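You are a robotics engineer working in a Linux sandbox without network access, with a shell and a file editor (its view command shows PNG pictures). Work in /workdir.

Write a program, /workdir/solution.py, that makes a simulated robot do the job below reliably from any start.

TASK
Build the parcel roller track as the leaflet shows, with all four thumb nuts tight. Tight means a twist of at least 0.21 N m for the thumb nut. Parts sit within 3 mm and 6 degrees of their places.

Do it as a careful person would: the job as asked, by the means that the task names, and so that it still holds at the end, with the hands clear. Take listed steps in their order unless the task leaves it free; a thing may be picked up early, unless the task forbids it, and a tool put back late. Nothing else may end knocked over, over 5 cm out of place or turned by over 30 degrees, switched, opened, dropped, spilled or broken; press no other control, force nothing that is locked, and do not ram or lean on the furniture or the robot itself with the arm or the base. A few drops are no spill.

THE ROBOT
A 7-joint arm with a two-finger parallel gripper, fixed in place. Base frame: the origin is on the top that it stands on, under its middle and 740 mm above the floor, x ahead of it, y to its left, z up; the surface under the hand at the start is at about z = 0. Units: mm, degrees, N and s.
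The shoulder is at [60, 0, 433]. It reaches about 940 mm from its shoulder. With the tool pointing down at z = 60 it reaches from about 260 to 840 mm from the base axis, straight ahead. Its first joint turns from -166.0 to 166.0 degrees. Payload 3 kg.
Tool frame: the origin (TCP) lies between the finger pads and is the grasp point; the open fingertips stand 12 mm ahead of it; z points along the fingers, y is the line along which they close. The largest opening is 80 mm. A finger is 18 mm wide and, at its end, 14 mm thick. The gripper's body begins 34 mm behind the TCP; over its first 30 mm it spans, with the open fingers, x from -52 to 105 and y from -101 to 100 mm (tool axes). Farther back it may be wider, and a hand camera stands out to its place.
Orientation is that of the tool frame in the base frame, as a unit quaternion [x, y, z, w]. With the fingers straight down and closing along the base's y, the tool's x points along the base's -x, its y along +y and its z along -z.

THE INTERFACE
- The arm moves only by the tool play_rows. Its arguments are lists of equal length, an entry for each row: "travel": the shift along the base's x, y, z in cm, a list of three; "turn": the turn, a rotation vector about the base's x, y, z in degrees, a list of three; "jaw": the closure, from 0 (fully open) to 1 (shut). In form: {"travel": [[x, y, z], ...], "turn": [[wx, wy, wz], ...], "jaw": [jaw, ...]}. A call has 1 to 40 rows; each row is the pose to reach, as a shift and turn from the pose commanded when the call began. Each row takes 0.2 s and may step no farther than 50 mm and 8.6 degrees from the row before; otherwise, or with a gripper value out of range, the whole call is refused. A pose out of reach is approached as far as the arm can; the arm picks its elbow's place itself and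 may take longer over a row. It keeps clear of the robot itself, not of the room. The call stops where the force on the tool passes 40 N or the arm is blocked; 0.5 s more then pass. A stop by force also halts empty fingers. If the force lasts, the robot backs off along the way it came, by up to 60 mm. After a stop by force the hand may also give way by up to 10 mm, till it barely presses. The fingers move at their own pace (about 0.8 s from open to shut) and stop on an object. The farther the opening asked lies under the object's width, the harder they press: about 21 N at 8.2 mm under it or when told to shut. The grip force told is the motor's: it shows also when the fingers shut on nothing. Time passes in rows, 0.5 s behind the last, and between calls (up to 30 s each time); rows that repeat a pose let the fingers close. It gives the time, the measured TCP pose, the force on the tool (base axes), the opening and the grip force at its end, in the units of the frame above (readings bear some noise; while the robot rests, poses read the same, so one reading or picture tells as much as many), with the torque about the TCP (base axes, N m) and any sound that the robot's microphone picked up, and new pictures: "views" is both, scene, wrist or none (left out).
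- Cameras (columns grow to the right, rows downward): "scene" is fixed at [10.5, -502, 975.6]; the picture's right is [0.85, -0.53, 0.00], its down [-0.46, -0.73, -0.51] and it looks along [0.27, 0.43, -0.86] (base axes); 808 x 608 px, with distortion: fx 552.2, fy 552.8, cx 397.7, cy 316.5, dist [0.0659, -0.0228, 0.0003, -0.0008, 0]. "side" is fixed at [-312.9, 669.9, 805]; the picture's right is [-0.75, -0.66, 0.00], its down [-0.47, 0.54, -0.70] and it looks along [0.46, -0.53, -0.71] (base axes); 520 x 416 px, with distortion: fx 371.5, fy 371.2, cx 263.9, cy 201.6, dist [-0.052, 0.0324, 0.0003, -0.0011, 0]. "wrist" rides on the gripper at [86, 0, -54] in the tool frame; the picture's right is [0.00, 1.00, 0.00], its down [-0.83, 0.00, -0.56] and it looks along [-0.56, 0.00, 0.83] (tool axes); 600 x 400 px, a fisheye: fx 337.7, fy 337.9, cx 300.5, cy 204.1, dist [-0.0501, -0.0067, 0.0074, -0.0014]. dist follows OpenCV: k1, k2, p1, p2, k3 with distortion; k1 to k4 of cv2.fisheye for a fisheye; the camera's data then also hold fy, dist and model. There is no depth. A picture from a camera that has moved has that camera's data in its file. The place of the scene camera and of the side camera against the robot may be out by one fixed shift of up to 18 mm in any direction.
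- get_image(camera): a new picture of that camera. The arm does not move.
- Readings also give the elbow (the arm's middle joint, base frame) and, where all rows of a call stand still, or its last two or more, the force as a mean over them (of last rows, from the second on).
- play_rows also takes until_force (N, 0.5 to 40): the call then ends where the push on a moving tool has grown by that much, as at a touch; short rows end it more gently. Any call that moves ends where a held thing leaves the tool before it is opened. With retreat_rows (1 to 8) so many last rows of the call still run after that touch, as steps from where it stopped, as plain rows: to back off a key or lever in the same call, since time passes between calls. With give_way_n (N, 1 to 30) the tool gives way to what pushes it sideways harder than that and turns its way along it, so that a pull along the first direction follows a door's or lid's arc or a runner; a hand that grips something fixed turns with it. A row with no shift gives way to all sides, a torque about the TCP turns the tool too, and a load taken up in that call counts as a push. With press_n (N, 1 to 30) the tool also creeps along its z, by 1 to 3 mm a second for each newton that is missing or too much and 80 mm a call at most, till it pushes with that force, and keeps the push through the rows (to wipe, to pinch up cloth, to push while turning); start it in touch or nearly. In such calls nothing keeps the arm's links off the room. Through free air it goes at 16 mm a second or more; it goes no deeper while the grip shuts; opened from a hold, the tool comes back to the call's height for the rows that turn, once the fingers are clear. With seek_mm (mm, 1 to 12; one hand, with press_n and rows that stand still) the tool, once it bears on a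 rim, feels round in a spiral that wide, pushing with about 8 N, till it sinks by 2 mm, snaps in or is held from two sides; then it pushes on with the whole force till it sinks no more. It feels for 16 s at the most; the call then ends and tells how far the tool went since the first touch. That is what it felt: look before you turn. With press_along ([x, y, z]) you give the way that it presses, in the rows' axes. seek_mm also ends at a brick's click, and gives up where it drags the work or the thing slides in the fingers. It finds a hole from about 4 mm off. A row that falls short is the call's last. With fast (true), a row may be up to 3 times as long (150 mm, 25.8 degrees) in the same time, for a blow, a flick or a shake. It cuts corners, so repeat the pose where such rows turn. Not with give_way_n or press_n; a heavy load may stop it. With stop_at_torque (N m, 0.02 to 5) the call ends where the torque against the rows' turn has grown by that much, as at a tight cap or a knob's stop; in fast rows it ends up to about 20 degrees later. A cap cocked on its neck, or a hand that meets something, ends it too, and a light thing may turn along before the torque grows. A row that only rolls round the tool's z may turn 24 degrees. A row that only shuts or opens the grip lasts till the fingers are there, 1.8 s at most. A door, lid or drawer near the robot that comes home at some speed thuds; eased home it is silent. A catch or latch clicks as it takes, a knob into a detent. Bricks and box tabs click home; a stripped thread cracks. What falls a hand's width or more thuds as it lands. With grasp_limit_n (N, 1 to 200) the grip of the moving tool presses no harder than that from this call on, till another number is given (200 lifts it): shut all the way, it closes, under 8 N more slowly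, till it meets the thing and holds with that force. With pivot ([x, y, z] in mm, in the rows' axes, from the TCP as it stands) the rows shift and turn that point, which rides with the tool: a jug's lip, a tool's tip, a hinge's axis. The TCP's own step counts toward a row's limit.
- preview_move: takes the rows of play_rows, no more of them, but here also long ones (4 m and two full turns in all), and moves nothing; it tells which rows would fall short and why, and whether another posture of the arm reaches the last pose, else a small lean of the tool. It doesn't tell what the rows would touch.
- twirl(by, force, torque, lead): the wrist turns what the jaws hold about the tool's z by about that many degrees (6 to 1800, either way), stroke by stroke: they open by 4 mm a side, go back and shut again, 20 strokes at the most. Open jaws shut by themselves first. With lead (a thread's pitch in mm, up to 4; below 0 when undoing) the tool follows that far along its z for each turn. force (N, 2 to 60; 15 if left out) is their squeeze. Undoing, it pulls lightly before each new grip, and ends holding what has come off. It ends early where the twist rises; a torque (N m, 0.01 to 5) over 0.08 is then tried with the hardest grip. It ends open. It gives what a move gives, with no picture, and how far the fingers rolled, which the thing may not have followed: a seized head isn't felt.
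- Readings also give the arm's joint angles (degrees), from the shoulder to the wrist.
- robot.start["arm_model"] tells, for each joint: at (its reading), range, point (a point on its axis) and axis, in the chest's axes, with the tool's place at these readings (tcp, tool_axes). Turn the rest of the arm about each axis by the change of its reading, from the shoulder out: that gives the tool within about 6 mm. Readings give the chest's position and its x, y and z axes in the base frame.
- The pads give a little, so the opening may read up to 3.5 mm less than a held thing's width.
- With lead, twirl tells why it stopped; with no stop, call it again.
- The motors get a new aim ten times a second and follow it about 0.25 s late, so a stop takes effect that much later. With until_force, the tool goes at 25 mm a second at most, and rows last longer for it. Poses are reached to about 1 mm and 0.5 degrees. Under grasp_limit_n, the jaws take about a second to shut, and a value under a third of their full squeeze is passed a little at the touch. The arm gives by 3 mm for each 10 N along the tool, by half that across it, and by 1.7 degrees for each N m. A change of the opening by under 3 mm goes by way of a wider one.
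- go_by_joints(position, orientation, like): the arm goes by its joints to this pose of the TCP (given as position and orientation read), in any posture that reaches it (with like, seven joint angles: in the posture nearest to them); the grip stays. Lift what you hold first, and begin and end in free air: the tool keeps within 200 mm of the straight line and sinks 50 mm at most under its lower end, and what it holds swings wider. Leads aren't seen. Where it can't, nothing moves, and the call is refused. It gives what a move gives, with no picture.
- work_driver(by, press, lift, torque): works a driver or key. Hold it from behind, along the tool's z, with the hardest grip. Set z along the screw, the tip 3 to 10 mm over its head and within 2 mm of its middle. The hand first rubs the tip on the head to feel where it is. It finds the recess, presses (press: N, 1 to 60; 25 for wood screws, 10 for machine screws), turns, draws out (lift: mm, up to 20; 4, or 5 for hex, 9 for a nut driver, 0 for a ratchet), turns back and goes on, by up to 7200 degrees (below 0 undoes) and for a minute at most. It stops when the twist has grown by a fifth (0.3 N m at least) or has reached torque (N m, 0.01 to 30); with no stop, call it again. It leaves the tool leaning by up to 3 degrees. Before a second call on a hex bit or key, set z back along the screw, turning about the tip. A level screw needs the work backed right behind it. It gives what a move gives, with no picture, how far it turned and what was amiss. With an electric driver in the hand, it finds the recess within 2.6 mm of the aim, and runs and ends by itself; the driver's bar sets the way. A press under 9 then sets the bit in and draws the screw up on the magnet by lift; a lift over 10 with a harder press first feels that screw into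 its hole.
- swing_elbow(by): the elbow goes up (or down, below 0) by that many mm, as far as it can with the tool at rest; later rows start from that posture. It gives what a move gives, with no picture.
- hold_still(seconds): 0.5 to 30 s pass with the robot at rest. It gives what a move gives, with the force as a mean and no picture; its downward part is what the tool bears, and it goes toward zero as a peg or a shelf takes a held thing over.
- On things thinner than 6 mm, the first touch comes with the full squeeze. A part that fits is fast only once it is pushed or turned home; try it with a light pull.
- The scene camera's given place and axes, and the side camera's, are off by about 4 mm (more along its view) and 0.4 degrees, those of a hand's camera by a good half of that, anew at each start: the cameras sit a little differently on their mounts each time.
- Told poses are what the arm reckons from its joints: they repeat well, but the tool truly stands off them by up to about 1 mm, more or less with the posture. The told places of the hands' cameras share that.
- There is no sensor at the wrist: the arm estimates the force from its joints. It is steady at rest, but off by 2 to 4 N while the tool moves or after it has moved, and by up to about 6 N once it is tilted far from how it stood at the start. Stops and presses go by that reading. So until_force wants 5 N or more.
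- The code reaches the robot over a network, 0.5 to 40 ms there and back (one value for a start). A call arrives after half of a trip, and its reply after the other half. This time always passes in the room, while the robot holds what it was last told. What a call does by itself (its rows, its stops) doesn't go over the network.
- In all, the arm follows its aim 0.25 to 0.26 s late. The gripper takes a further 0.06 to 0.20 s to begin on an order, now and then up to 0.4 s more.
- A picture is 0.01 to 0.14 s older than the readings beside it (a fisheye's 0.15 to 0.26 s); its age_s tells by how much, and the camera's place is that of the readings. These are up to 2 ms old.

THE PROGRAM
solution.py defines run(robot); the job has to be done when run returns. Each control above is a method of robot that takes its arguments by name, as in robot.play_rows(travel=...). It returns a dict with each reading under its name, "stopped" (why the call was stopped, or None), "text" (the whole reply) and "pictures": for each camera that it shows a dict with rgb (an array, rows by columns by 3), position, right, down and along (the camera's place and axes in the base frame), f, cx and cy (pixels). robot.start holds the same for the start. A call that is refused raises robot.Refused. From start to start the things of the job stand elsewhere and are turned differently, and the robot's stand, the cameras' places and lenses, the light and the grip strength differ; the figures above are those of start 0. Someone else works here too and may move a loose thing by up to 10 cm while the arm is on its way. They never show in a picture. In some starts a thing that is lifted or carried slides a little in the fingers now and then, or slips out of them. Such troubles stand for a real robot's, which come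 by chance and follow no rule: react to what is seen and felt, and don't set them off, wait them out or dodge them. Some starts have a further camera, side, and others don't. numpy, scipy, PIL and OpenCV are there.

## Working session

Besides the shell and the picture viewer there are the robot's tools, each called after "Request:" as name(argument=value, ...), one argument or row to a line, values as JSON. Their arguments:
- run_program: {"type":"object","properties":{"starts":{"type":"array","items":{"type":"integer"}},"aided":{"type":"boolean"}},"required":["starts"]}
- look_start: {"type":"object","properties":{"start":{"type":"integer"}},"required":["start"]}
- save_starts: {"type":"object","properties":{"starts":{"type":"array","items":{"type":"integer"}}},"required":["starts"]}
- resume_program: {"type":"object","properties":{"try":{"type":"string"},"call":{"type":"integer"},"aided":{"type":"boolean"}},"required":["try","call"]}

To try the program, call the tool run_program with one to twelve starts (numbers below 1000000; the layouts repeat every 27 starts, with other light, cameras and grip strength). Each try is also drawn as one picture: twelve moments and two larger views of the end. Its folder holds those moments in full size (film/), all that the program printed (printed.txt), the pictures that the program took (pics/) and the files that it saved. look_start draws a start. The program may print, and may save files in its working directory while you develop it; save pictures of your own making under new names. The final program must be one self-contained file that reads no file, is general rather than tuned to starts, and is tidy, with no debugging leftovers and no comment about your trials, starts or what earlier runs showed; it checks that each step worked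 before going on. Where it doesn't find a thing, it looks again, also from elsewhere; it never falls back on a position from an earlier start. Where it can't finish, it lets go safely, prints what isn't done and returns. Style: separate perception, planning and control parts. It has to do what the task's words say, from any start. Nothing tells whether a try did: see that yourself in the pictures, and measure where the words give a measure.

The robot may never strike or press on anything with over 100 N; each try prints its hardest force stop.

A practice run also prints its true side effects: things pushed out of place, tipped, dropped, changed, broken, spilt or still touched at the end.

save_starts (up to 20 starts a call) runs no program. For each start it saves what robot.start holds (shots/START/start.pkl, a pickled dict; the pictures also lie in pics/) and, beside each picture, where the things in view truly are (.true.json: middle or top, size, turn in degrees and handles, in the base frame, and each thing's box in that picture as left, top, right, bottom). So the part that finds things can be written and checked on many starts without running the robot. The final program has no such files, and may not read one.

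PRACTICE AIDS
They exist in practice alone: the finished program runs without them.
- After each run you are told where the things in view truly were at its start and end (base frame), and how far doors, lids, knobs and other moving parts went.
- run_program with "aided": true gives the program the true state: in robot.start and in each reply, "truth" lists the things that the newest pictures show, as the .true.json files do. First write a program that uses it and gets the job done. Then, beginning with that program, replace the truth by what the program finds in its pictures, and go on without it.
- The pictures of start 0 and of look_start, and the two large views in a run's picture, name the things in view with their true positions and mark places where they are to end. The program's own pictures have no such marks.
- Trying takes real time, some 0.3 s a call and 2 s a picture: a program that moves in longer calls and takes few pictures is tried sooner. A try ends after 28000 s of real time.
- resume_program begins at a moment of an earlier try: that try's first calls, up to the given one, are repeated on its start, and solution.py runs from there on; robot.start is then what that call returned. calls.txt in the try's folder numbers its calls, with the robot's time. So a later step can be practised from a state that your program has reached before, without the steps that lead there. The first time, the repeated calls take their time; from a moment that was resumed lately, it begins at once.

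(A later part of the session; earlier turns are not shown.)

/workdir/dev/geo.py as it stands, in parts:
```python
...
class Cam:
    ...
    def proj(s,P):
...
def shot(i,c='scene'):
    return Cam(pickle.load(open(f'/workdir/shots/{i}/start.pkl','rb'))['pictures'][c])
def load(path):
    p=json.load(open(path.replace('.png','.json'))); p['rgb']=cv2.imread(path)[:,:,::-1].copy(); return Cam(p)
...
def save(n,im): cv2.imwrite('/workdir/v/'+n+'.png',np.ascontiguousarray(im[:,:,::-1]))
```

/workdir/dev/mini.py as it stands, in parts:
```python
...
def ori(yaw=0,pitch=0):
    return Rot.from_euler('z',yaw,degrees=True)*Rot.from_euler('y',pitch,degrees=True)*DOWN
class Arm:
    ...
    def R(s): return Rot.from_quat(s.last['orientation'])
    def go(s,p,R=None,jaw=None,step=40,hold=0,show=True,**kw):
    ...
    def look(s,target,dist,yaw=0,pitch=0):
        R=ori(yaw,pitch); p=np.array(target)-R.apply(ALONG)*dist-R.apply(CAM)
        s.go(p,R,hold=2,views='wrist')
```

Request:
run_program(
  starts=[0],
)

```text
start 0: the program ran to its end; ended at 45 s after 21 calls; force stops 0; side effects: none; picture: runs/003_start0/film.png
truly, at the start (base frame, mm): track frame middle [315.0, 135.0, 45.0], turned -90.0 degrees; steel roller middle [93.0, 267.0, 15.0], turned 166.0 degrees; steel roller middle [260.0, 450.0, 23.0], turned 0.0 degrees; steel roller middle [65.0, 454.0, 15.0], turned -20.0 degrees; steel roller middle [360.0, 450.0, 23.0], turned 0.0 degrees; brake roller middle [460.0, 450.0, 23.0], turned 0.0 degrees; steel roller middle [410.0, 450.0, 23.0], turned 0.0 degrees; brake roller middle [606.0, 499.0, 15.0], turned 113.0 degrees; end stop middle [335.0, 590.0, 33.0], turned -90.0 degrees; keeper bar middle [370.0, -92.0, 20.0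], turned 0.0 degrees; guide rail middle [370.0, -176.0, 24.0], turned 0.0 degrees; keeper bar middle [370.0, -134.0, 20.0], turned 0.0 degrees; guide rail middle [370.0, -218.0, 24.0], turned 0.0 degrees; spacer middle [612.0, -312.0, 10.0], turned 106.0 degrees; spacer middle [144.0, -360.0, 10.0], turned -75.0 degrees; spacer middle [347.0, -298.0, 18.0], turned 135.0 degrees
truly, at the end (base frame, mm): track frame middle [315.0, 135.0, 45.0], turned -90.0 degrees; steel roller middle [93.0, 267.0, 15.0], turned 166.0 degrees; steel roller middle [260.0, 450.0, 23.0], turned 0.0 degrees; steel roller middle [65.0, 454.0, 15.0], turned -20.0 degrees; steel roller middle [360.0, 450.0, 23.0], turned 0.0 degrees; brake roller middle [460.0, 450.0, 23.0], turned 0.0 degrees; steel roller middle [410.0, 450.0, 23.0], turned 0.0 degrees; brake roller middle [606.0, 499.0, 15.0], turned 113.0 degrees; end stop middle [335.0, 590.0, 33.0], turned -90.0 degrees; keeper bar middle [370.0, -92.0, 20.0], turned 0.0 degrees; guide rail middle [370.0, -176.0, 24.0], turned 0.0 degrees; keeper bar middle [370.0, -134.0, 20.0], turned 0.0 degrees; guide rail middle [370.0, -218.0, 24.0], turned 0.0 degrees; spacer middle [612.0, -312.0, 10.0], turned 106.0 degrees; spacer middle [144.0, -360.0, 10.0], turned -75.0 degrees; spacer middle [347.0, -298.0, 18.0], turned 135.0 degrees
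-0.6, 1.0, -0.6] 80.0 [60.0, 30.1, -20.3, 141.1, 12.7, -0.6, 30.6] 13.3
go [478.  150.  129.4] -> [478.8, 149.4, 129.2] [0.0, 0.992, 0.001, 0.13] None [-0.3, 1.2, -0.9] 80.0 [36.3, 25.0, -12.6, 152.4, 5.5, -10.5, 19.9] 15.1
go [478.   20.  129.4] -> [477.6, 20.7, 129.5] [-0.001, 0.991, 0.0, 0.13] None [-0.2, 1.3, -0.5] 80.0 [9.2, 23.3, -7.9, 157.1, -9.6, -15.4, 11.8] 16.8
time_s: 16.8
position: [477.6, 20.7, 129.5]
orientation: [-0.001, 0.991, 0.0, 0.13]
ft_force: [-0.2, 1.3, -0.5]
mean force: [0.09, 1.18, -0.41]
ft_torque: [-0.18, 0.16, 0.05]
finger_gap: 80.0
gripper_force: 0.2
joint angles: [9.2, 23.3, -7.9, 157.1, -9.6, -15.4, 11.8]
elbow: [259.1, 21.1, 691.1]
joints allow a turn about the tool's z of: [190.0, -290.0]
chest position: [-0.1, 0.0, 433.1]
chest axes: [[1.0, 0.0, 0.0], [0.0, 1.0, 0.0], [0.0, 0.0, 1.0]]
go [330 135 260] -> [329.8, 134.3, 259.6] [-0.001, 1.0, -0.003, 0.004] None [0.8, -0.3, 0.2] 80.0 [45.0, -25.5, -24.2, 173.0, -20.4, 31.9, 40.3] 18.5
go [296.3 135.  269.7] -> [296.6, 134.9, 270.3] [0.001, 0.984, 0.0, -0.175] None [1.3, -1.3, 1.3] 80.0 [52.9, -24.3, -31.1, 165.7, -4.4, 53.9, 29.4] 20.1
go [369.1 300.  153.1] -> [368.8, 300.2, 152.4] [0.0, 1.0, 0.001, -0.003] None [0.0, -0.1, -0.3] 80.0 [69.8, 18.4, -20.9, 148.2, 25.1, 16.2, 25.7] 22.2
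go [369.1 -30.  153.1] -> [369.2, -30.5, 153.1] [-0.001, 1.0, 0.001, 0.001] None [-0.3, 0.4, -0.1] 80.0 [24.0, 7.4, -20.6, 168.7, 32.0, 5.1, -28.5] 24.9
go [ 330 -100  250] -> [329.8, -99.8, 250.4] [-0.001, 1.0, -0.002, 0.002] None [0.4, 0.8, 0.3] 80.0 [14.2, -31.2, -47.1, 173.8, -41.0, 35.5, 6.7] 26.7
go [ 323.5 -300.   121.4] -> [324.0, -299.7, 121.3] [0.001, 1.0, 0.0, -0.001] None [0.2, 0.7, 0.8] 80.0 [-8.3, 25.4, -29.2, 148.9, 54.9, 14.7, -89.0] 29.9
go [ 504.8 -160.   114.8] -> [505.1, -159.6, 115.0] [0.001, 1.0, -0.001, 0.0] None [0.9, -0.5, 0.5] 80.0 [16.6, 32.4, -29.0, 136.4, 46.8, 20.7, -53.3] 32.0
go [330 100 250] -> [328.8, 99.4, 248.9] [-0.002, 1.0, -0.001, 0.001] None [-0.5, -0.5, 0.6] 80.0 [55.2, -31.2, -47.7, 173.9, -41.4, 35.6, 47.4] 34.7
go [330 450 250] -> [331.7, 449.9, 251.1] [0.003, 1.0, 0.003, 0.0] None [0.1, 0.4, 0.9] 80.0 [94.6, 15.2, -35.2, 132.1, 15.2, 36.0, 48.4] 37.8
go [335.  569.1 133.1] -> [334.8, 569.6, 133.1] [0.707, -0.707, 0.002, 0.002] None [0.6, 0.5, -0.2] 80.0 [74.2, 41.3, -10.0, 106.4, 11.8, 33.6, -33.3] 41.9
go [339.1 450.  123.1] -> [338.5, 449.9, 122.8] [-0.003, 1.0, 0.001, 0.0] None [0.3, 0.0, 0.8] 80.0 [86.6, 34.4, -24.6, 127.5, 34.8, 24.5, 33.4] 45.2
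```

```bash
cd /workdir; ls runs/003_start0 runs/003_start0/pics; cat runs/003_start0/calls.txt | cut -c1-200 | head -8; head -8 runs/003_start0/printed.txt; cat > dev/mont.py <<'E'
import sys,cv2,numpy as np,glob
def mont(files,out,cols=3,rot=False,scale=1):
    ims=[]
    for f in files:
        im=cv2.imread(f)
        if rot: im=im[::-1,::-1].copy()
        if scale!=1: im=cv2.resize(im,None,fx=scale,fy=scale,interpolation=cv2.INTER_CUBIC if scale>1 else cv2.INTER_AREA)
        cv2.putText(im,f.split('/')[-1][:-4],(5,18),0,0.5,(0,255,255),1); ims.append(im)
    while len(ims)%cols: ims.append(ims[0]*0)
    cv2.imwrite('/workdir/v/'+out+'.png',np.vstack([np.hstack(ims[i:i+cols]) for i in range(0,len(ims),cols)]))
E
cd dev; python3 -c "
from mont import *
f=sorted(glob.glob('../runs/003_start0/pics/*wrist.png'));print(f)
mont(f[1:10],'a',3,True); mont(f[10:],'b',3,False)"
```

```text
runs/003_start0:
calls.txt
film
film.png
pics
printed.txt
solution.py

runs/003_start0/pics:
000_scene.json
000_scene.png
000_side.json
000_side.png
000_wrist.json
000_wrist.png
002_wrist.json
002_wrist.png
003_wrist.json
003_wrist.png
005_wrist.json
005_wrist.png
006_wrist.json
006_wrist.png
007_wrist.json
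007_wrist.png
009_wrist.json
009_wrist.png
010_wrist.json
010_wrist.png
011_wrist.json
011_wrist.png
012_wrist.json
012_wrist.png
015_wrist.json
015_wrist.png
016_wrist.json
016_wrist.png
018_wrist.json
018_wrist.png
020_wrist.json
020_wrist.png
022_wrist.json
022_wrist.png
026_wrist.json
026_wrist.png
027_wrist.json
027_wrist.png
1 1.4 s play_rows
2 3.5 s play_rows
3 5.2 s play_rows
4 7.0 s play_rows
5 8.5 s play_rows
6 10.2 s play_rows
7 12.0 s play_rows
8 13.3 s play_rows
go [330 280 300] -> [329.8, 279.4, 299.1] [0.0, 1.0, 0.002, 0.0] None [0.9, -0.1, -0.9] 80.0 [49.4, -14.7, -3.6, 157.0, -1.3, 37.5, 46.9] 1.4
go [547.3 280.  271.1] -> [547.9, 279.9, 271.8] [-0.001, 0.975, -0.004, 0.223] None [-1.1, 1.1, -0.7] 80.0 [38.4, 12.0, -10.7, 135.6, -46.1, 14.1, 71.4] 3.5
go [547.3 150.  271.1] -> [546.9, 150.6, 270.9] [0.0, 0.974, 0.0, 0.226] None [-1.1, 2.0, -0.6] 80.0 [29.2, 6.0, -18.0, 146.2, -52.1, 4.2, 63.0] 5.2
go [547.3  20.  271.1] -> [547.7, 19.3, 271.0] [0.001, 0.974, 0.0, 0.226] None [-0.8, 2.2, -1.0] 80.0 [6.1, 3.3, -8.8, 154.0, -25.8, -3.7, 23.6] 7.0
go [504.9  20.  196.1] -> [504.8, 20.3, 196.4] [0.0, 0.974, 0.001, 0.225] None [-0.2, 1.5, 0.5] 80.0 [30.3, 16.8, -32.3, 159.3, -23.6, -21.6, 25.3] 8.5
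go [504.9 150.  196.1] -> [504.8, 149.9, 195.5] [0.001, 0.974, 0.001, 0.225] None [0.4, 2.1, -0.3] 80.0 [58.6, 19.5, -35.6, 155.7, 0.6, -15.3, 26.4] 10.2
go [504.9 280.  196.1] -> [504.7, 280.3, 196.3] [0.001, 0.974, 0.001, 0.225] None [-0.4, 1.8, 0.1] 80.0 [80.1, 27.3, -40.5, 144.0, 12.8, -4.3, 33.0] 12.0
go [478.  280.  129.4] -> [477.6, 280.3, 130.1] [0.0, 0.992, 0.0, 0.13] None [-0.6, 1.0, -0.6] 80.0 [60.0, 30.1, -20.3, 141.1, 12.7, -0.6, 30.6] 13.3
['../runs/003_start0/pics/000_wrist.png', '../runs/003_start0/pics/002_wrist.png', '../runs/003_start0/pics/003_wrist.png', '../runs/003_start0/pics/005_wrist.png', '../runs/003_start0/pics/006_wrist.png', '../runs/003_start0/pics/007_wrist.png', '../runs/003_start0/pics/009_wrist.png', '../runs/003_start0/pics/010_wrist.png', '../runs/003_start0/pics/011_wrist.png', '../runs/003_start0/pics/012_wrist.png', '../runs/003_start0/pics/015_wrist.png', '../runs/003_start0/pics/016_wrist.png', '../runs/003_start0/pics/018_wrist.png', '../runs/003_start0/pics/020_wrist.png', '../runs/003_start0/pics/022_wrist.png', '../runs/003_start0/pics/026_wrist.png', '../runs/003_start0/pics/027_wrist.png']
```

View /workdir/v/a.png

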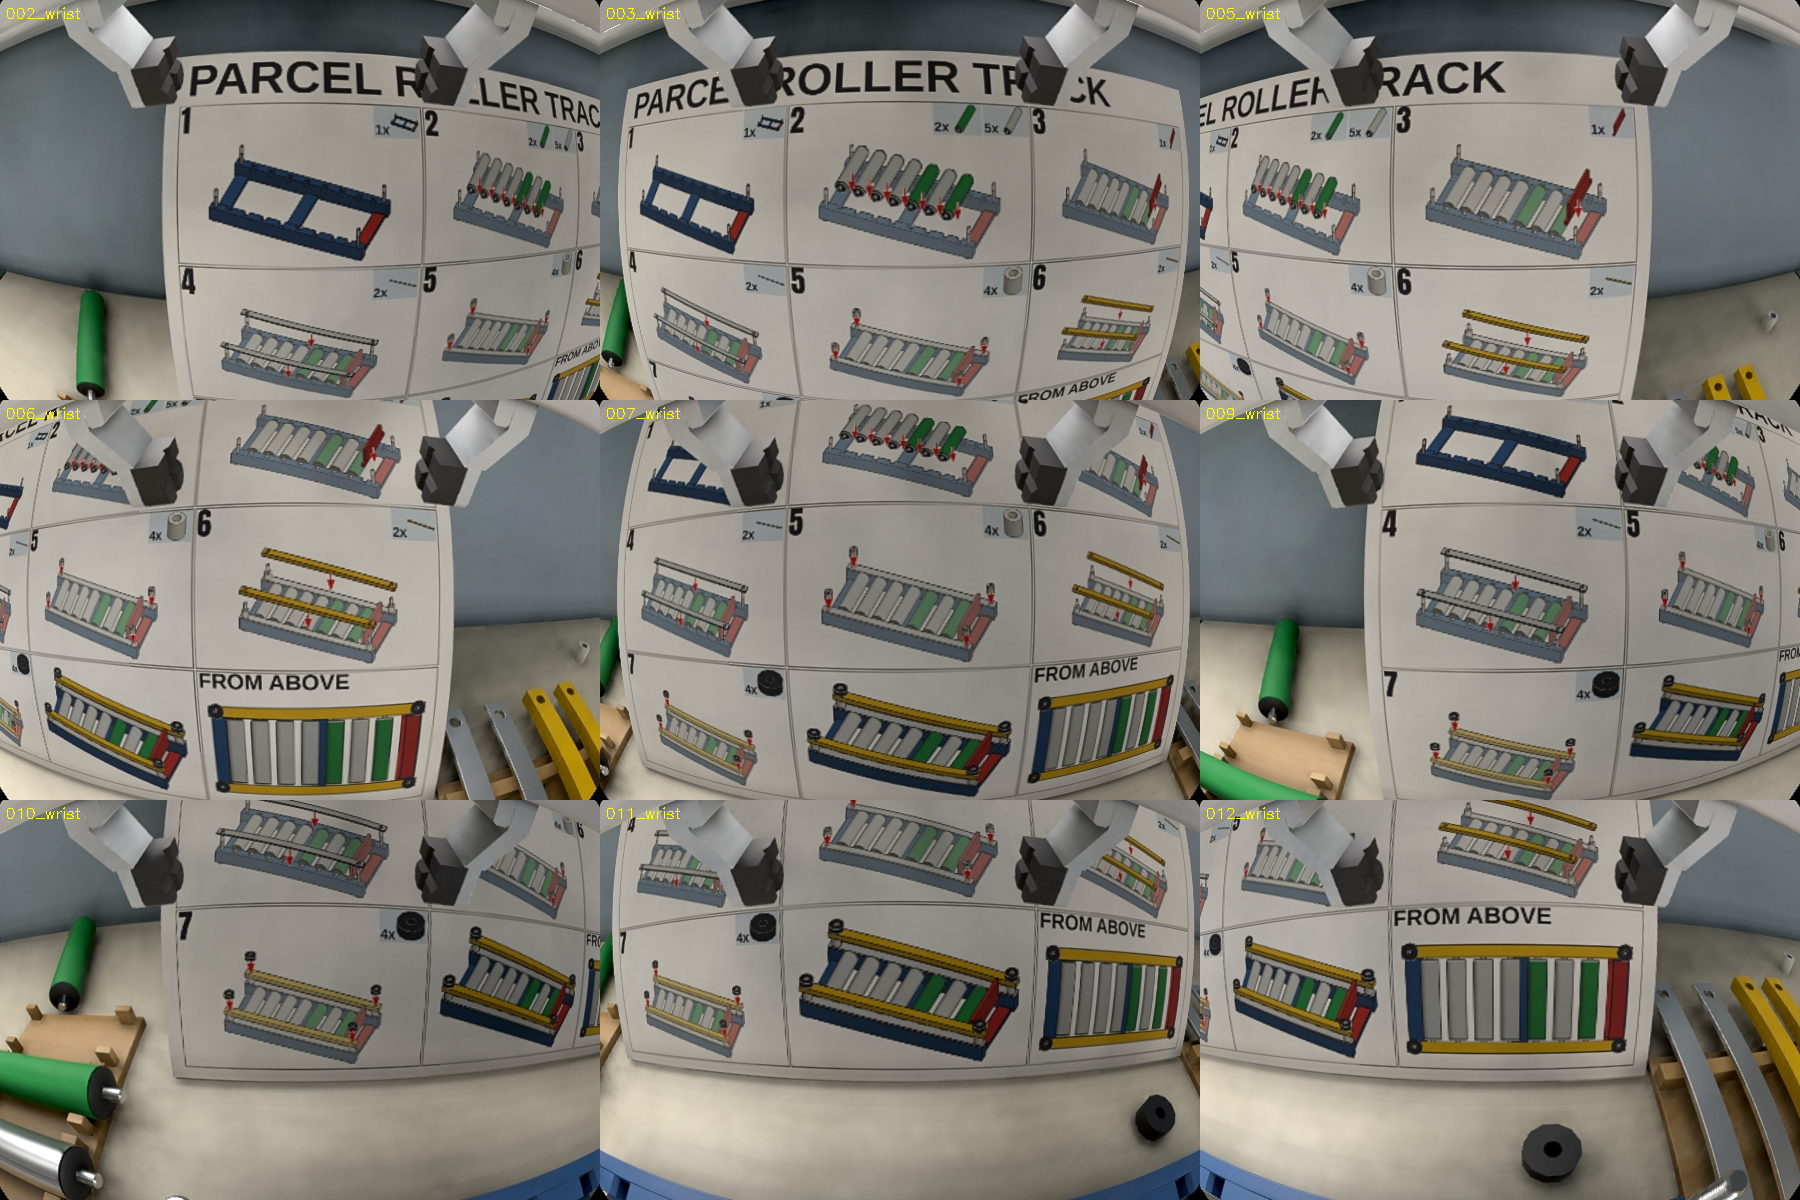

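View /workdir/v/b.png

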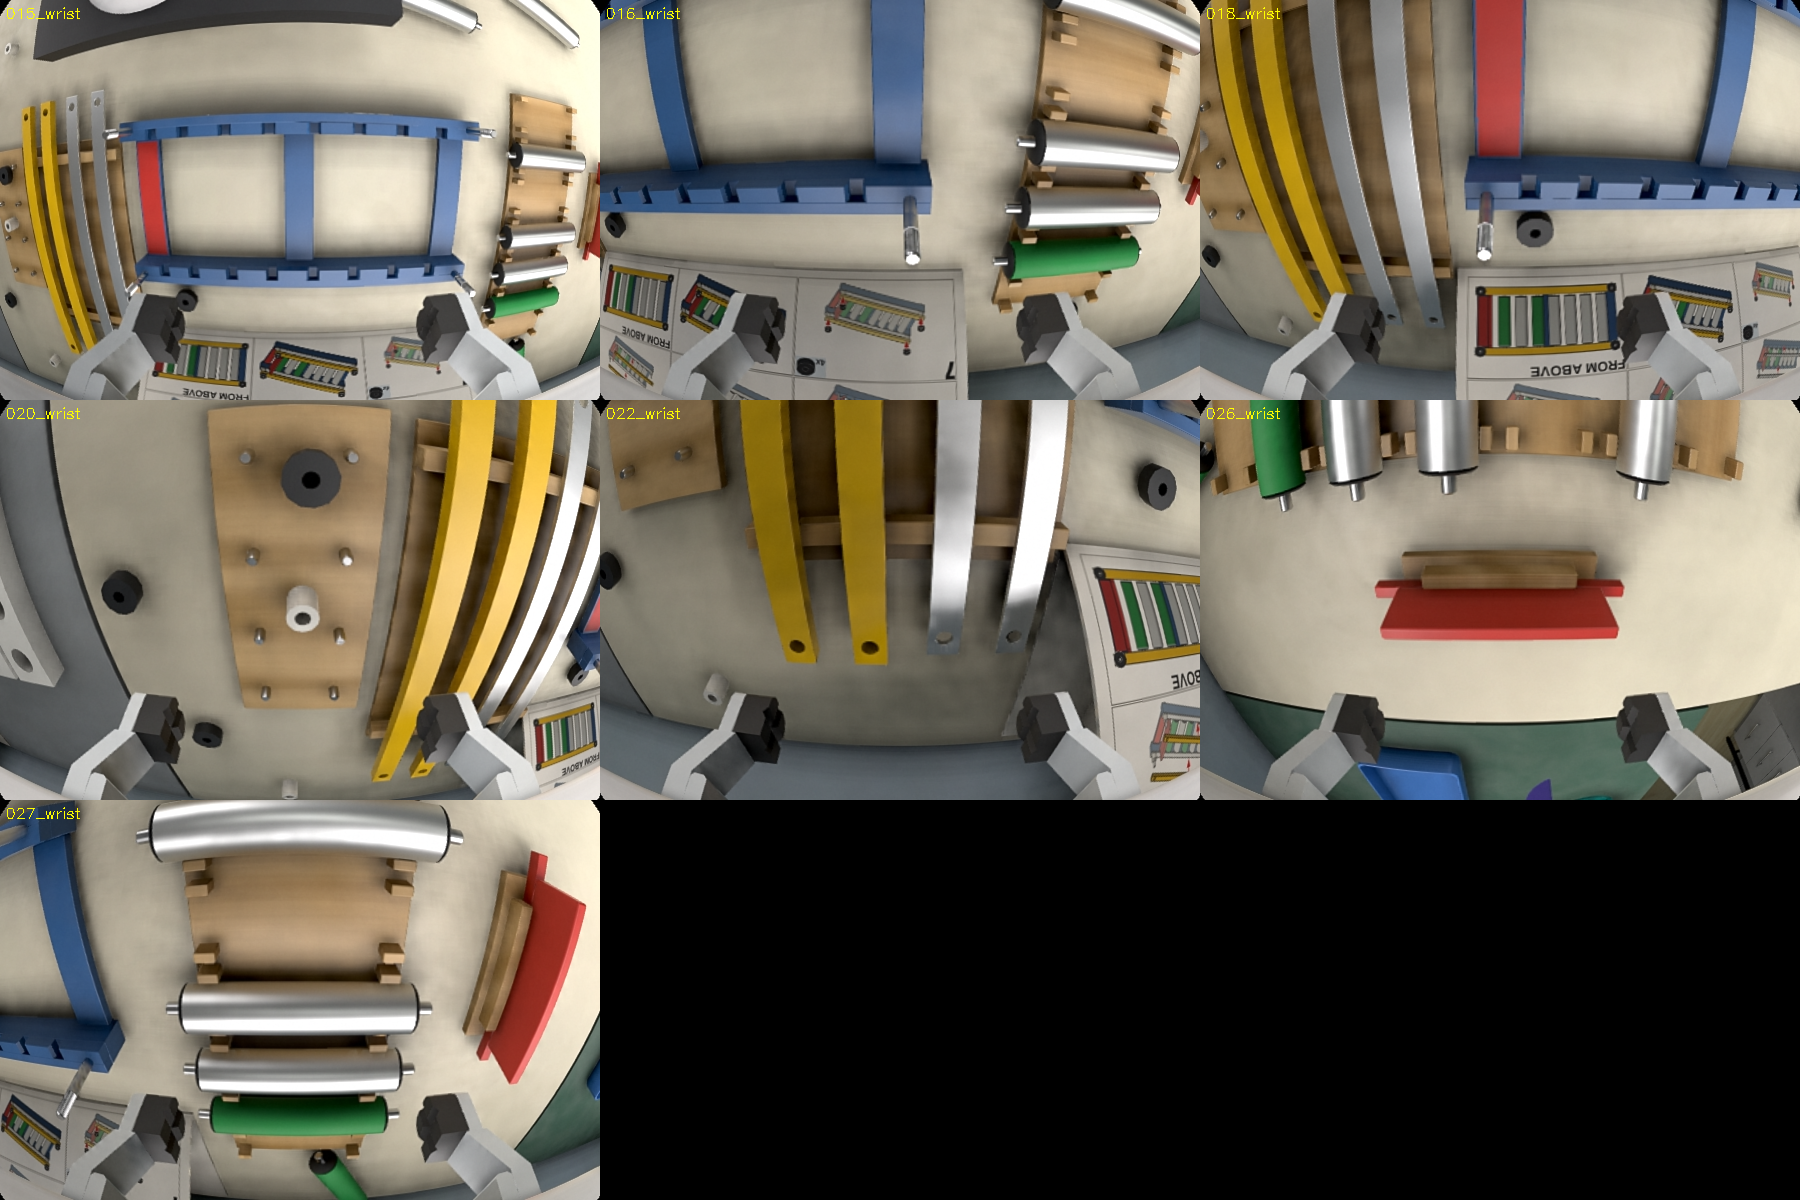

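```bash
cd /workdir/dev; python3 - <<'E'
from geo import *
sizes=set(); ims=[]
for i in range(40):
    seen={}
    for c in ['scene','wrist','side']:
        d=json.load(open(f'../shots/{i}/pics/000_{c}.true.json'))
        for t in d['things']:
            sizes.add((t['name'],tuple(t['size']))); seen[t['name']]=t
    es=seen['end stop']; a=np.radians(es['yaw']+90); R=np.array([[np.cos(a),-np.sin(a),0],[np.sin(a),np.cos(a),0],[0,0,1]])
    off=np.array(es['centre'])-R@np.array([335,590,33])
    u,v=np.meshgrid(np.arange(120,-80,-1.),np.arange(110,0,-1.))
    P=np.stack([488+v*0.492,u,v*0.87],-1)@R.T+off
    best=None
    for c in ['wrist','scene']:
        cam=shot(i,c); uv=cam.proj(P).astype(np.float32); h,w=cam.rgb.shape[:2]
        ok=((uv[...,0]>0)&(uv[...,0]<w)&(uv[...,1]>0)&(uv[...,1]<h)).mean()
        ar=cv2.contourArea(np.array([uv[0,0],uv[0,-1],uv[-1,-1],uv[-1,0]]))*(ok>0.95)
        if best is None or ar>best[0]: best=(ar,cv2.remap(cam.rgb,uv[...,0],uv[...,1],cv2.INTER_CUBIC))
    im=cv2.resize(best[1],None,fx=1.5,fy=1.5); cv2.putText(im,str(i),(5,18),0,0.6,(255,0,0),2); ims.append(im)
print(sizes)
save('a',np.vstack([np.hstack(ims[r*5:r*5+5]) for r in range(8)]))
E
```

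```text
{('track frame', (370.0, 176.0, 90.0)), ('steel roller', (30.0, 156.0, 30.0)), ('end stop', (8.0, 156.0, 50.0)), ('brake roller', (30.0, 156.0, 30.0)), ('keeper bar', (370.0, 19.0, 4.0)), ('spacer', (18.0, 18.0, 20.0)), ('guide rail', (370.0, 19.0, 12.0))}
```

View /workdir/v/a.png

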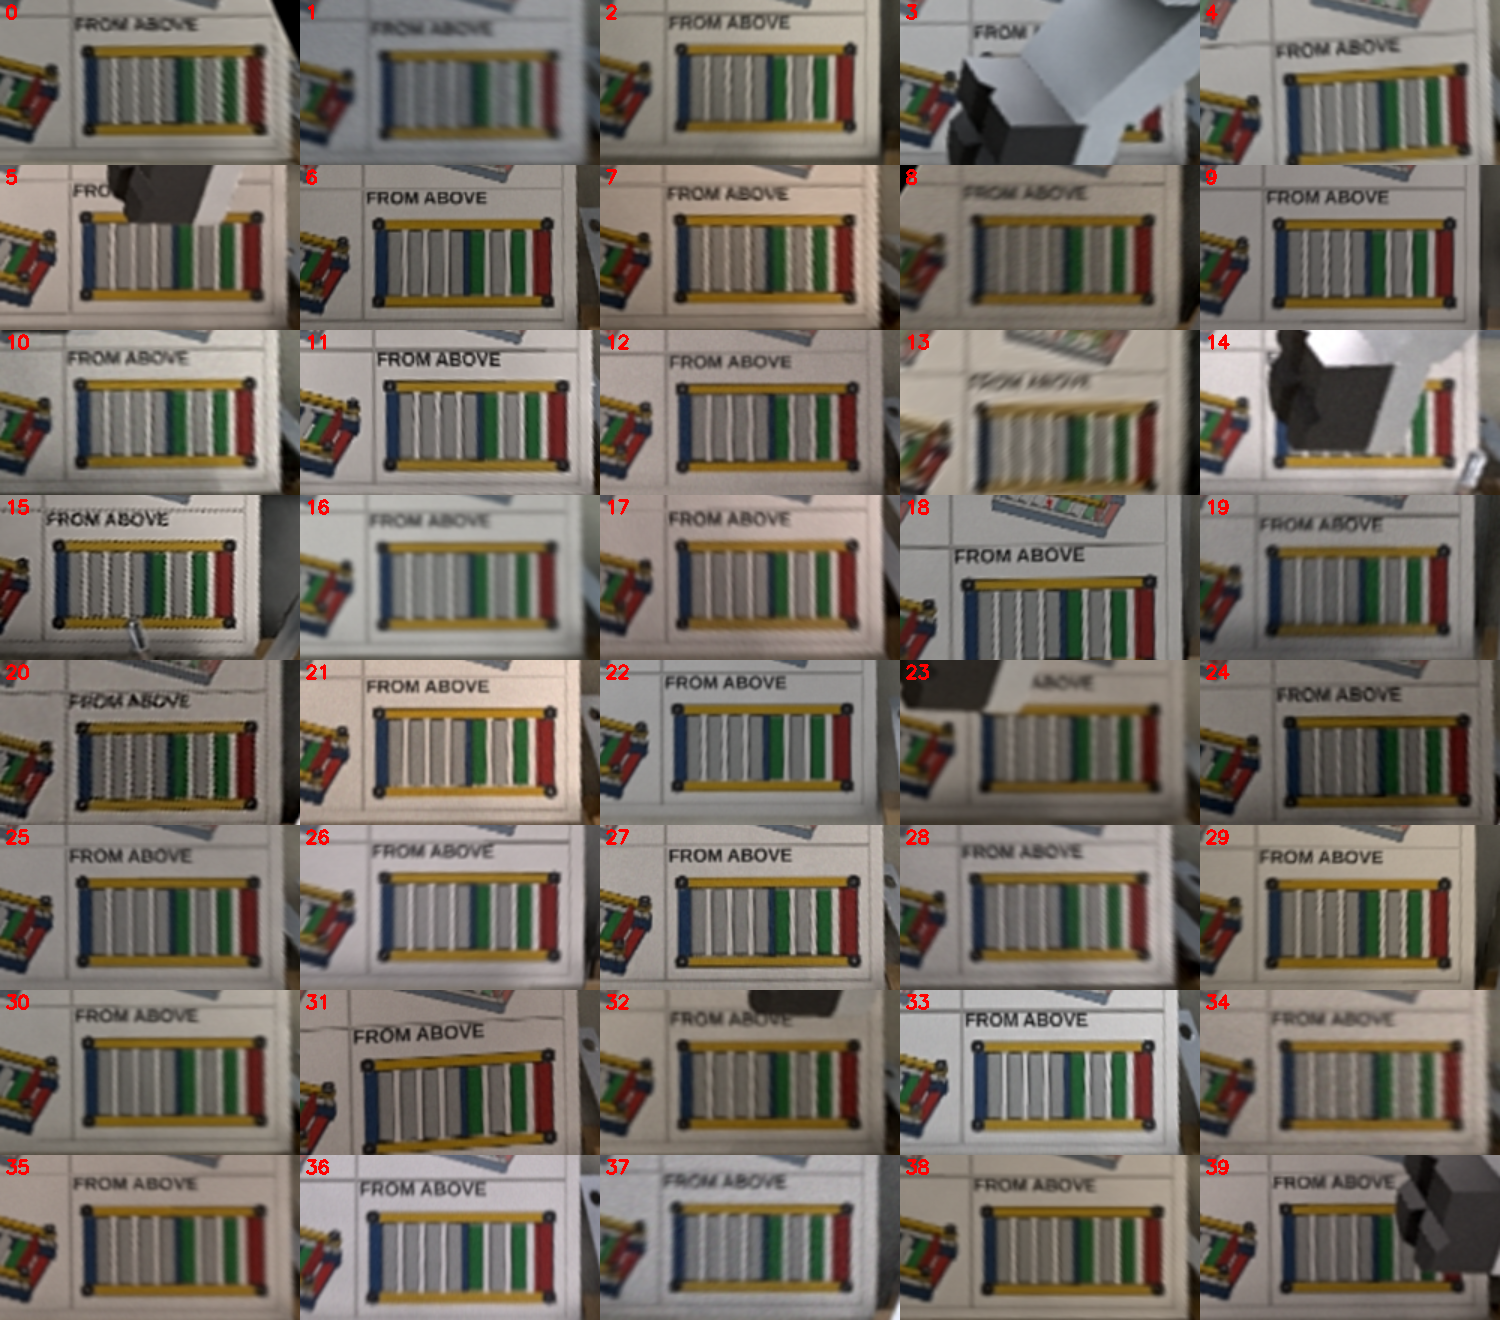

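```bash
cd /workdir; cat dev/mini.py > solution.py; cat >> solution.py <<'E'
def run(robot):
    a=Arm(robot)
    a.go([400,280,250],ori())
    a.look([394,305,65],135,0,0)
    a.look([394,240,40],150,0,10)
    a.look([394,135,40],150,0,10)
    a.look([394,20,40],150,0,10)
    a.look([394,-35,65],135,0,0)
    a.go([400,0,200],ori(-90))
    a.look([394,-35,65],135,-90,0)
    a.look([315,-30,40],180,-90,10)
    a.look([315,100,40],180,-90,10)
    a.go([400,200,200],ori(0))
    a.go([400,200,200],ori(90))
    a.look([394,305,65],135,90,0)
    a.look([315,300,40],180,90,10)
    a.look([315,150,40],180,90,10)
    a.go([330,135,220],ori(170))
    a.look([236,135,40],190,180,0)
    a.look([236,260,40],190,180,0)
    a.go([380,135,220],ori(90))
    a.go([380,135,220],ori(0))
    a.go([380,-200,220],ori(0))
    a.look([257,-293,15],135,0,10)
    a.look([347,-298,20],135,0,0)
    a.go([400,-300,200],ori(0),jaw=1,hold=5,views='both')
    a.go([400,-300,200],ori(0),jaw=0.6,hold=5,views='both')
    a.go([450,-200,200],ori(0),jaw=0,hold=5)
    a.look([540,-200,25],135,0,5)
    a.look([540,-113,25],135,0,5)
E
```

```text
(no output)
```

Request:
run_program(
  starts=[0],
)

```text
start 0: the program ran to its end; ended at 60 s after 28 calls; force stops 0; side effects: none; picture: runs/004_start0/film.png
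truly, at the start (base frame, mm): track frame middle [315.0, 135.0, 45.0], turned -90.0 degrees; steel roller middle [93.0, 267.0, 15.0], turned 166.0 degrees; steel roller middle [260.0, 450.0, 23.0], turned 0.0 degrees; steel roller middle [65.0, 454.0, 15.0], turned -20.0 degrees; steel roller middle [360.0, 450.0, 23.0], turned 0.0 degrees; brake roller middle [460.0, 450.0, 23.0], turned 0.0 degrees; steel roller middle [410.0, 450.0, 23.0], turned 0.0 degrees; brake roller middle [606.0, 499.0, 15.0], turned 113.0 degrees; end stop middle [335.0, 590.0, 33.0], turned -90.0 degrees; keeper bar middle [370.0, -92.0, 20.0], turned 0.0 degrees; guide rail middle [370.0, -176.0, 24.0], turned 0.0 degrees; keeper bar middle [370.0, -134.0, 20.0], turned 0.0 degrees; guide rail middle [370.0, -218.0, 24.0], turned 0.0 degrees; spacer middle [612.0, -312.0, 10.0], turned 106.0 degrees; spacer middle [144.0, -360.0, 10.0], turned -75.0 degrees; spacer middle [347.0, -298.0, 18.0], turned 135.0 degrees
truly, at the end (base frame, mm): track frame middle [315.0, 135.0, 45.0], turned -90.0 degrees; steel roller middle [93.0, 267.0, 15.0], turned 166.0 degrees; steel roller middle [260.0, 450.0, 23.0], turned 0.0 degrees; steel roller middle [65.0, 454.0, 15.0], turned -20.0 degrees; steel roller middle [360.0, 450.0, 23.0], turned 0.0 degrees; brake roller middle [460.0, 450.0, 23.0], turned 0.0 degrees; steel roller middle [410.0, 450.0, 23.0], turned 0.0 degrees; brake roller middle [606.0, 499.0, 15.0], turned 113.0 degrees; end stop middle [335.0, 590.0, 33.0], turned -90.0 degrees; keeper bar middle [370.0, -92.0, 20.0], turned 0.0 degrees; guide rail middle [370.0, -176.0, 24.0], turned 0.0 degrees; keeper bar middle [370.0, -134.0, 20.0], turned 0.0 degrees; guide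 rail middle [370.0, -218.0, 24.0], turned 0.0 degrees; spacer middle [612.0, -312.0, 10.0], turned 106.0 degrees; spacer middle [144.0, -360.0, 10.0], turned -75.0 degrees; spacer middle [347.0, -298.0, 18.0], turned 135.0 degrees
301.3, 135.9] [-0.703, 0.706, -0.063, -0.061] None [0.9, 1.0, -0.1] 80.0 [33.6, 18.2, 13.7, 149.1, -29.4, 23.2, -14.8] 27.3
go [315.  151.5 136. ] -> [314.9, 151.4, 136.3] [0.706, -0.703, 0.059, 0.06] None [0.5, 0.2, 0.5] 80.0 [24.7, 9.8, 0.2, 165.6, -45.2, 12.3, -20.5] 29.1
go [330 135 220] -> [329.7, 135.0, 219.4] [0.996, -0.087, 0.002, -0.001] None [0.3, -0.3, 0.6] 80.0 [36.7, -13.9, -13.0, 173.8, -9.3, 19.9, -137.3] 31.8
go [256.9 135.  143.1] -> [257.4, 135.4, 143.0] [1.0, -0.002, -0.001, 0.001] None [-0.3, 0.0, 0.1] 80.0 [-36.9, -44.7, 107.3, 171.8, 98.6, 42.9, -204.9] 36.4
go [256.9 260.  143.1] -> [256.3, 260.1, 143.7] [1.0, 0.002, 0.001, -0.001] None [0.1, -0.3, 0.0] 80.0 [-35.0, -45.8, 110.3, 158.6, 88.2, 42.2, -184.7] 38.1
go [380 135 220] -> [380.9, 135.1, 220.1] [-0.705, 0.709, 0.004, 0.001] None [0.0, 0.6, 0.3] 80.0 [-52.4, -52.1, 89.5, 158.9, 74.1, 55.6, -116.2] 41.1
go [380 135 220] -> [379.5, 134.3, 219.2] [-0.002, 1.0, -0.002, -0.002] None [1.4, -0.3, 0.3] 80.0 [-52.2, -61.1, 90.2, 158.6, 78.5, 63.4, -28.1] 44.0
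go [ 380 -200  220] -> [379.7, -200.5, 220.8] [-0.002, 1.0, 0.002, -0.003] None [-0.1, -0.6, -0.6] 80.0 [-112.9, -55.0, 92.2, 153.5, 74.1, 58.4, -81.3] 46.3
go [ 276.9 -293.    70. ] -> [276.9, -292.6, 69.7] [0.002, 0.996, -0.002, -0.085] None [0.2, -0.2, 0.6] 80.0 [-148.4, -67.9, 121.9, 144.2, 90.8, 50.7, -102.9] 48.5
go [ 357.1 -298.    77.6] -> [357.4, -297.3, 77.4] [0.002, 1.0, 0.0, 0.002] None [0.3, -0.5, -0.2] 80.0 [-149.0, -65.0, 120.5, 138.4, 95.0, 51.6, -102.1] 50.0
go [ 400 -300  200] -> [399.4, -300.1, 200.0] [-0.002, 1.0, 0.002, 0.001] None [0.4, 0.1, -0.1] 0.0 [-137.5, -57.8, 101.5, 139.7, 75.5, 59.1, -90.1] 52.3
go [ 400 -300  200] -> [400.3, -300.8, 200.2] [-0.002, 1.0, -0.003, -0.002] None [0.4, 0.5, -0.1] 32.0 [-137.4, -58.1, 101.6, 139.6, 75.4, 58.9, -89.7] 54.1
go [ 450 -200  200] -> [450.4, -199.2, 199.9] [0.0, 1.0, 0.001, 0.002] None [0.2, 0.2, -0.2] 80.0 [-120.8, -57.0, 100.7, 142.5, 76.1, 58.3, -76.1] 56.2
go [ 555.1 -200.    81.5] -> [529.9, -199.1, 109.4] [0.005, 0.999, 0.005, -0.04] stopped in row 5: the arm was blocked (forearm on something outside); the commanded pose is now the measured one [-0.8, -0.4, 0.5] 80.0 [-135.6, -66.8, 116.3, 123.0, 77.6, 58.3, -67.5] 57.9
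go [ 555.1 -113.    81.5] -> [517.3, -196.7, 108.0] [0.005, 0.999, 0.005, -0.042] stopped in row 2: the arm was blocked; the commanded pose is now the measured one [0.4, -0.1, 0.0] 80.0 [-134.6, -66.2, 116.4, 125.1, 78.3, 57.7, -68.6] 59.6
```

```bash
cd /workdir/dev; python3 -c "
from mont import *
f=sorted(glob.glob('../runs/004_start0/pics/*wrist.png'));print([x[-13:-10] for x in f])
mont(f[1:10],'a',3); mont(f[10:19],'b',3,False)"; cut -c1-170 ../runs/004_start0/printed.txt | head -14
```

```text
['000', '002', '003', '005', '006', '007', '010', '011', '012', '016', '017', '019', '021', '023', '028', '029', '031', '032', '034', '035']
go [400 280 250] -> [400.1, 279.5, 249.5] [0.0, 1.0, 0.0, 0.0] None [1.3, 0.1, -0.6] 80.0 [45.7, 1.1, -6.2, 148.8, 0.2, 30.1, 39.3] 2.1
go [404.1 305.  122.6] -> [404.4, 305.4, 123.0] [0.0, 1.0, 0.0, 0.0] None [-0.9, -0.3, 0.0] 80.0 [45.0, 24.6, -2.5, 142.5, 4.7, 13.0, 38.1] 4.6
go [407.8 240.  108.7] -> [407.4, 239.4, 108.5] [0.001, 0.996, 0.0, -0.088] None [0.1, 0.2, 1.0] 80.0 [29.1, 24.8, 4.6, 143.5, 10.5, 20.5, 23.5] 5.9
go [407.8 135.  108.7] -> [408.2, 134.9, 108.6] [0.001, 0.996, 0.001, -0.087] None [0.2, 0.5, -0.2] 80.0 [19.0, 21.1, 2.3, 151.6, 9.9, 16.9, 11.6] 7.4
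go [407.8  20.  108.7] -> [407.5, 20.0, 108.6] [0.0, 0.996, 0.0, -0.088] None [0.3, -0.6, 0.0] 80.0 [7.5, 19.5, -2.9, 155.6, 6.8, 15.0, -2.0] 9.0
go [404.1 -35.  122.6] -> [404.2, -35.2, 123.5] [-0.001, 1.0, -0.003, 0.003] None [1.1, 1.0, -0.1] 80.0 [-2.8, 16.5, -1.1, 162.6, 6.9, 0.5, -10.9] 10.3
go [400   0 200] -> [399.9, 0.7, 199.6] [0.706, 0.708, 0.001, 0.001] None [0.3, 1.1, -0.4] 80.0 [24.4, -3.2, -25.6, 166.8, -4.9, 16.0, 93.4] 13.2
go [394.  -45.1 122.6] -> [394.2, -45.7, 122.7] [0.706, 0.708, 0.001, 0.0] None [-0.3, 0.6, 0.5] 80.0 [6.3, 17.0, -4.1, 161.4, 40.9, 2.0, 51.4] 14.8
go [315.  -31.5 136. ] -> [315.3, -31.0, 135.7] [0.706, 0.703, 0.064, -0.061] None [1.3, 0.3, 1.3] 80.0 [-23.4, 9.2, 26.0, 169.3, 73.4, 6.3, 19.2] 16.3
go [315.   98.5 136. ] -> [314.7, 98.3, 136.1] [0.704, 0.705, 0.062, -0.064] None [-0.4, 0.3, 0.0] 80.0 [-9.5, 14.0, 40.3, 164.2, 92.5, -0.1, 27.0] 18.0
go [400 200 200] -> [399.7, 200.4, 199.9] [-0.002, 1.0, -0.003, 0.002] None [-0.5, 0.1, 0.1] 80.0 [10.4, 4.0, 19.2, 157.2, -5.0, 19.0, 34.1] 21.0
go [400 200 200] -> [400.1, 199.6, 199.8] [-0.705, 0.709, 0.001, 0.0] None [0.1, -0.6, 0.6] 80.0 [3.2, 4.2, 26.0, 157.2, -5.4, 19.1, -55.5] 24.0
go [394.  315.1 122.6] -> [394.7, 315.2, 123.0] [0.708, -0.707, 0.0, 0.003] None [1.1, 0.5, 0.9] 80.0 [23.3, 26.0, 15.3, 141.4, -26.4, 15.2, -27.4] 25.7
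go [315.  301.5 136. ] -> [314.5, 301.3, 135.9] [-0.703, 0.706, -0.063, -0.061] None [0.9, 1.0, -0.1] 80.0 [33.6, 18.2, 13.7, 149.1, -29.4, 23.2, -14.8] 27.3
```

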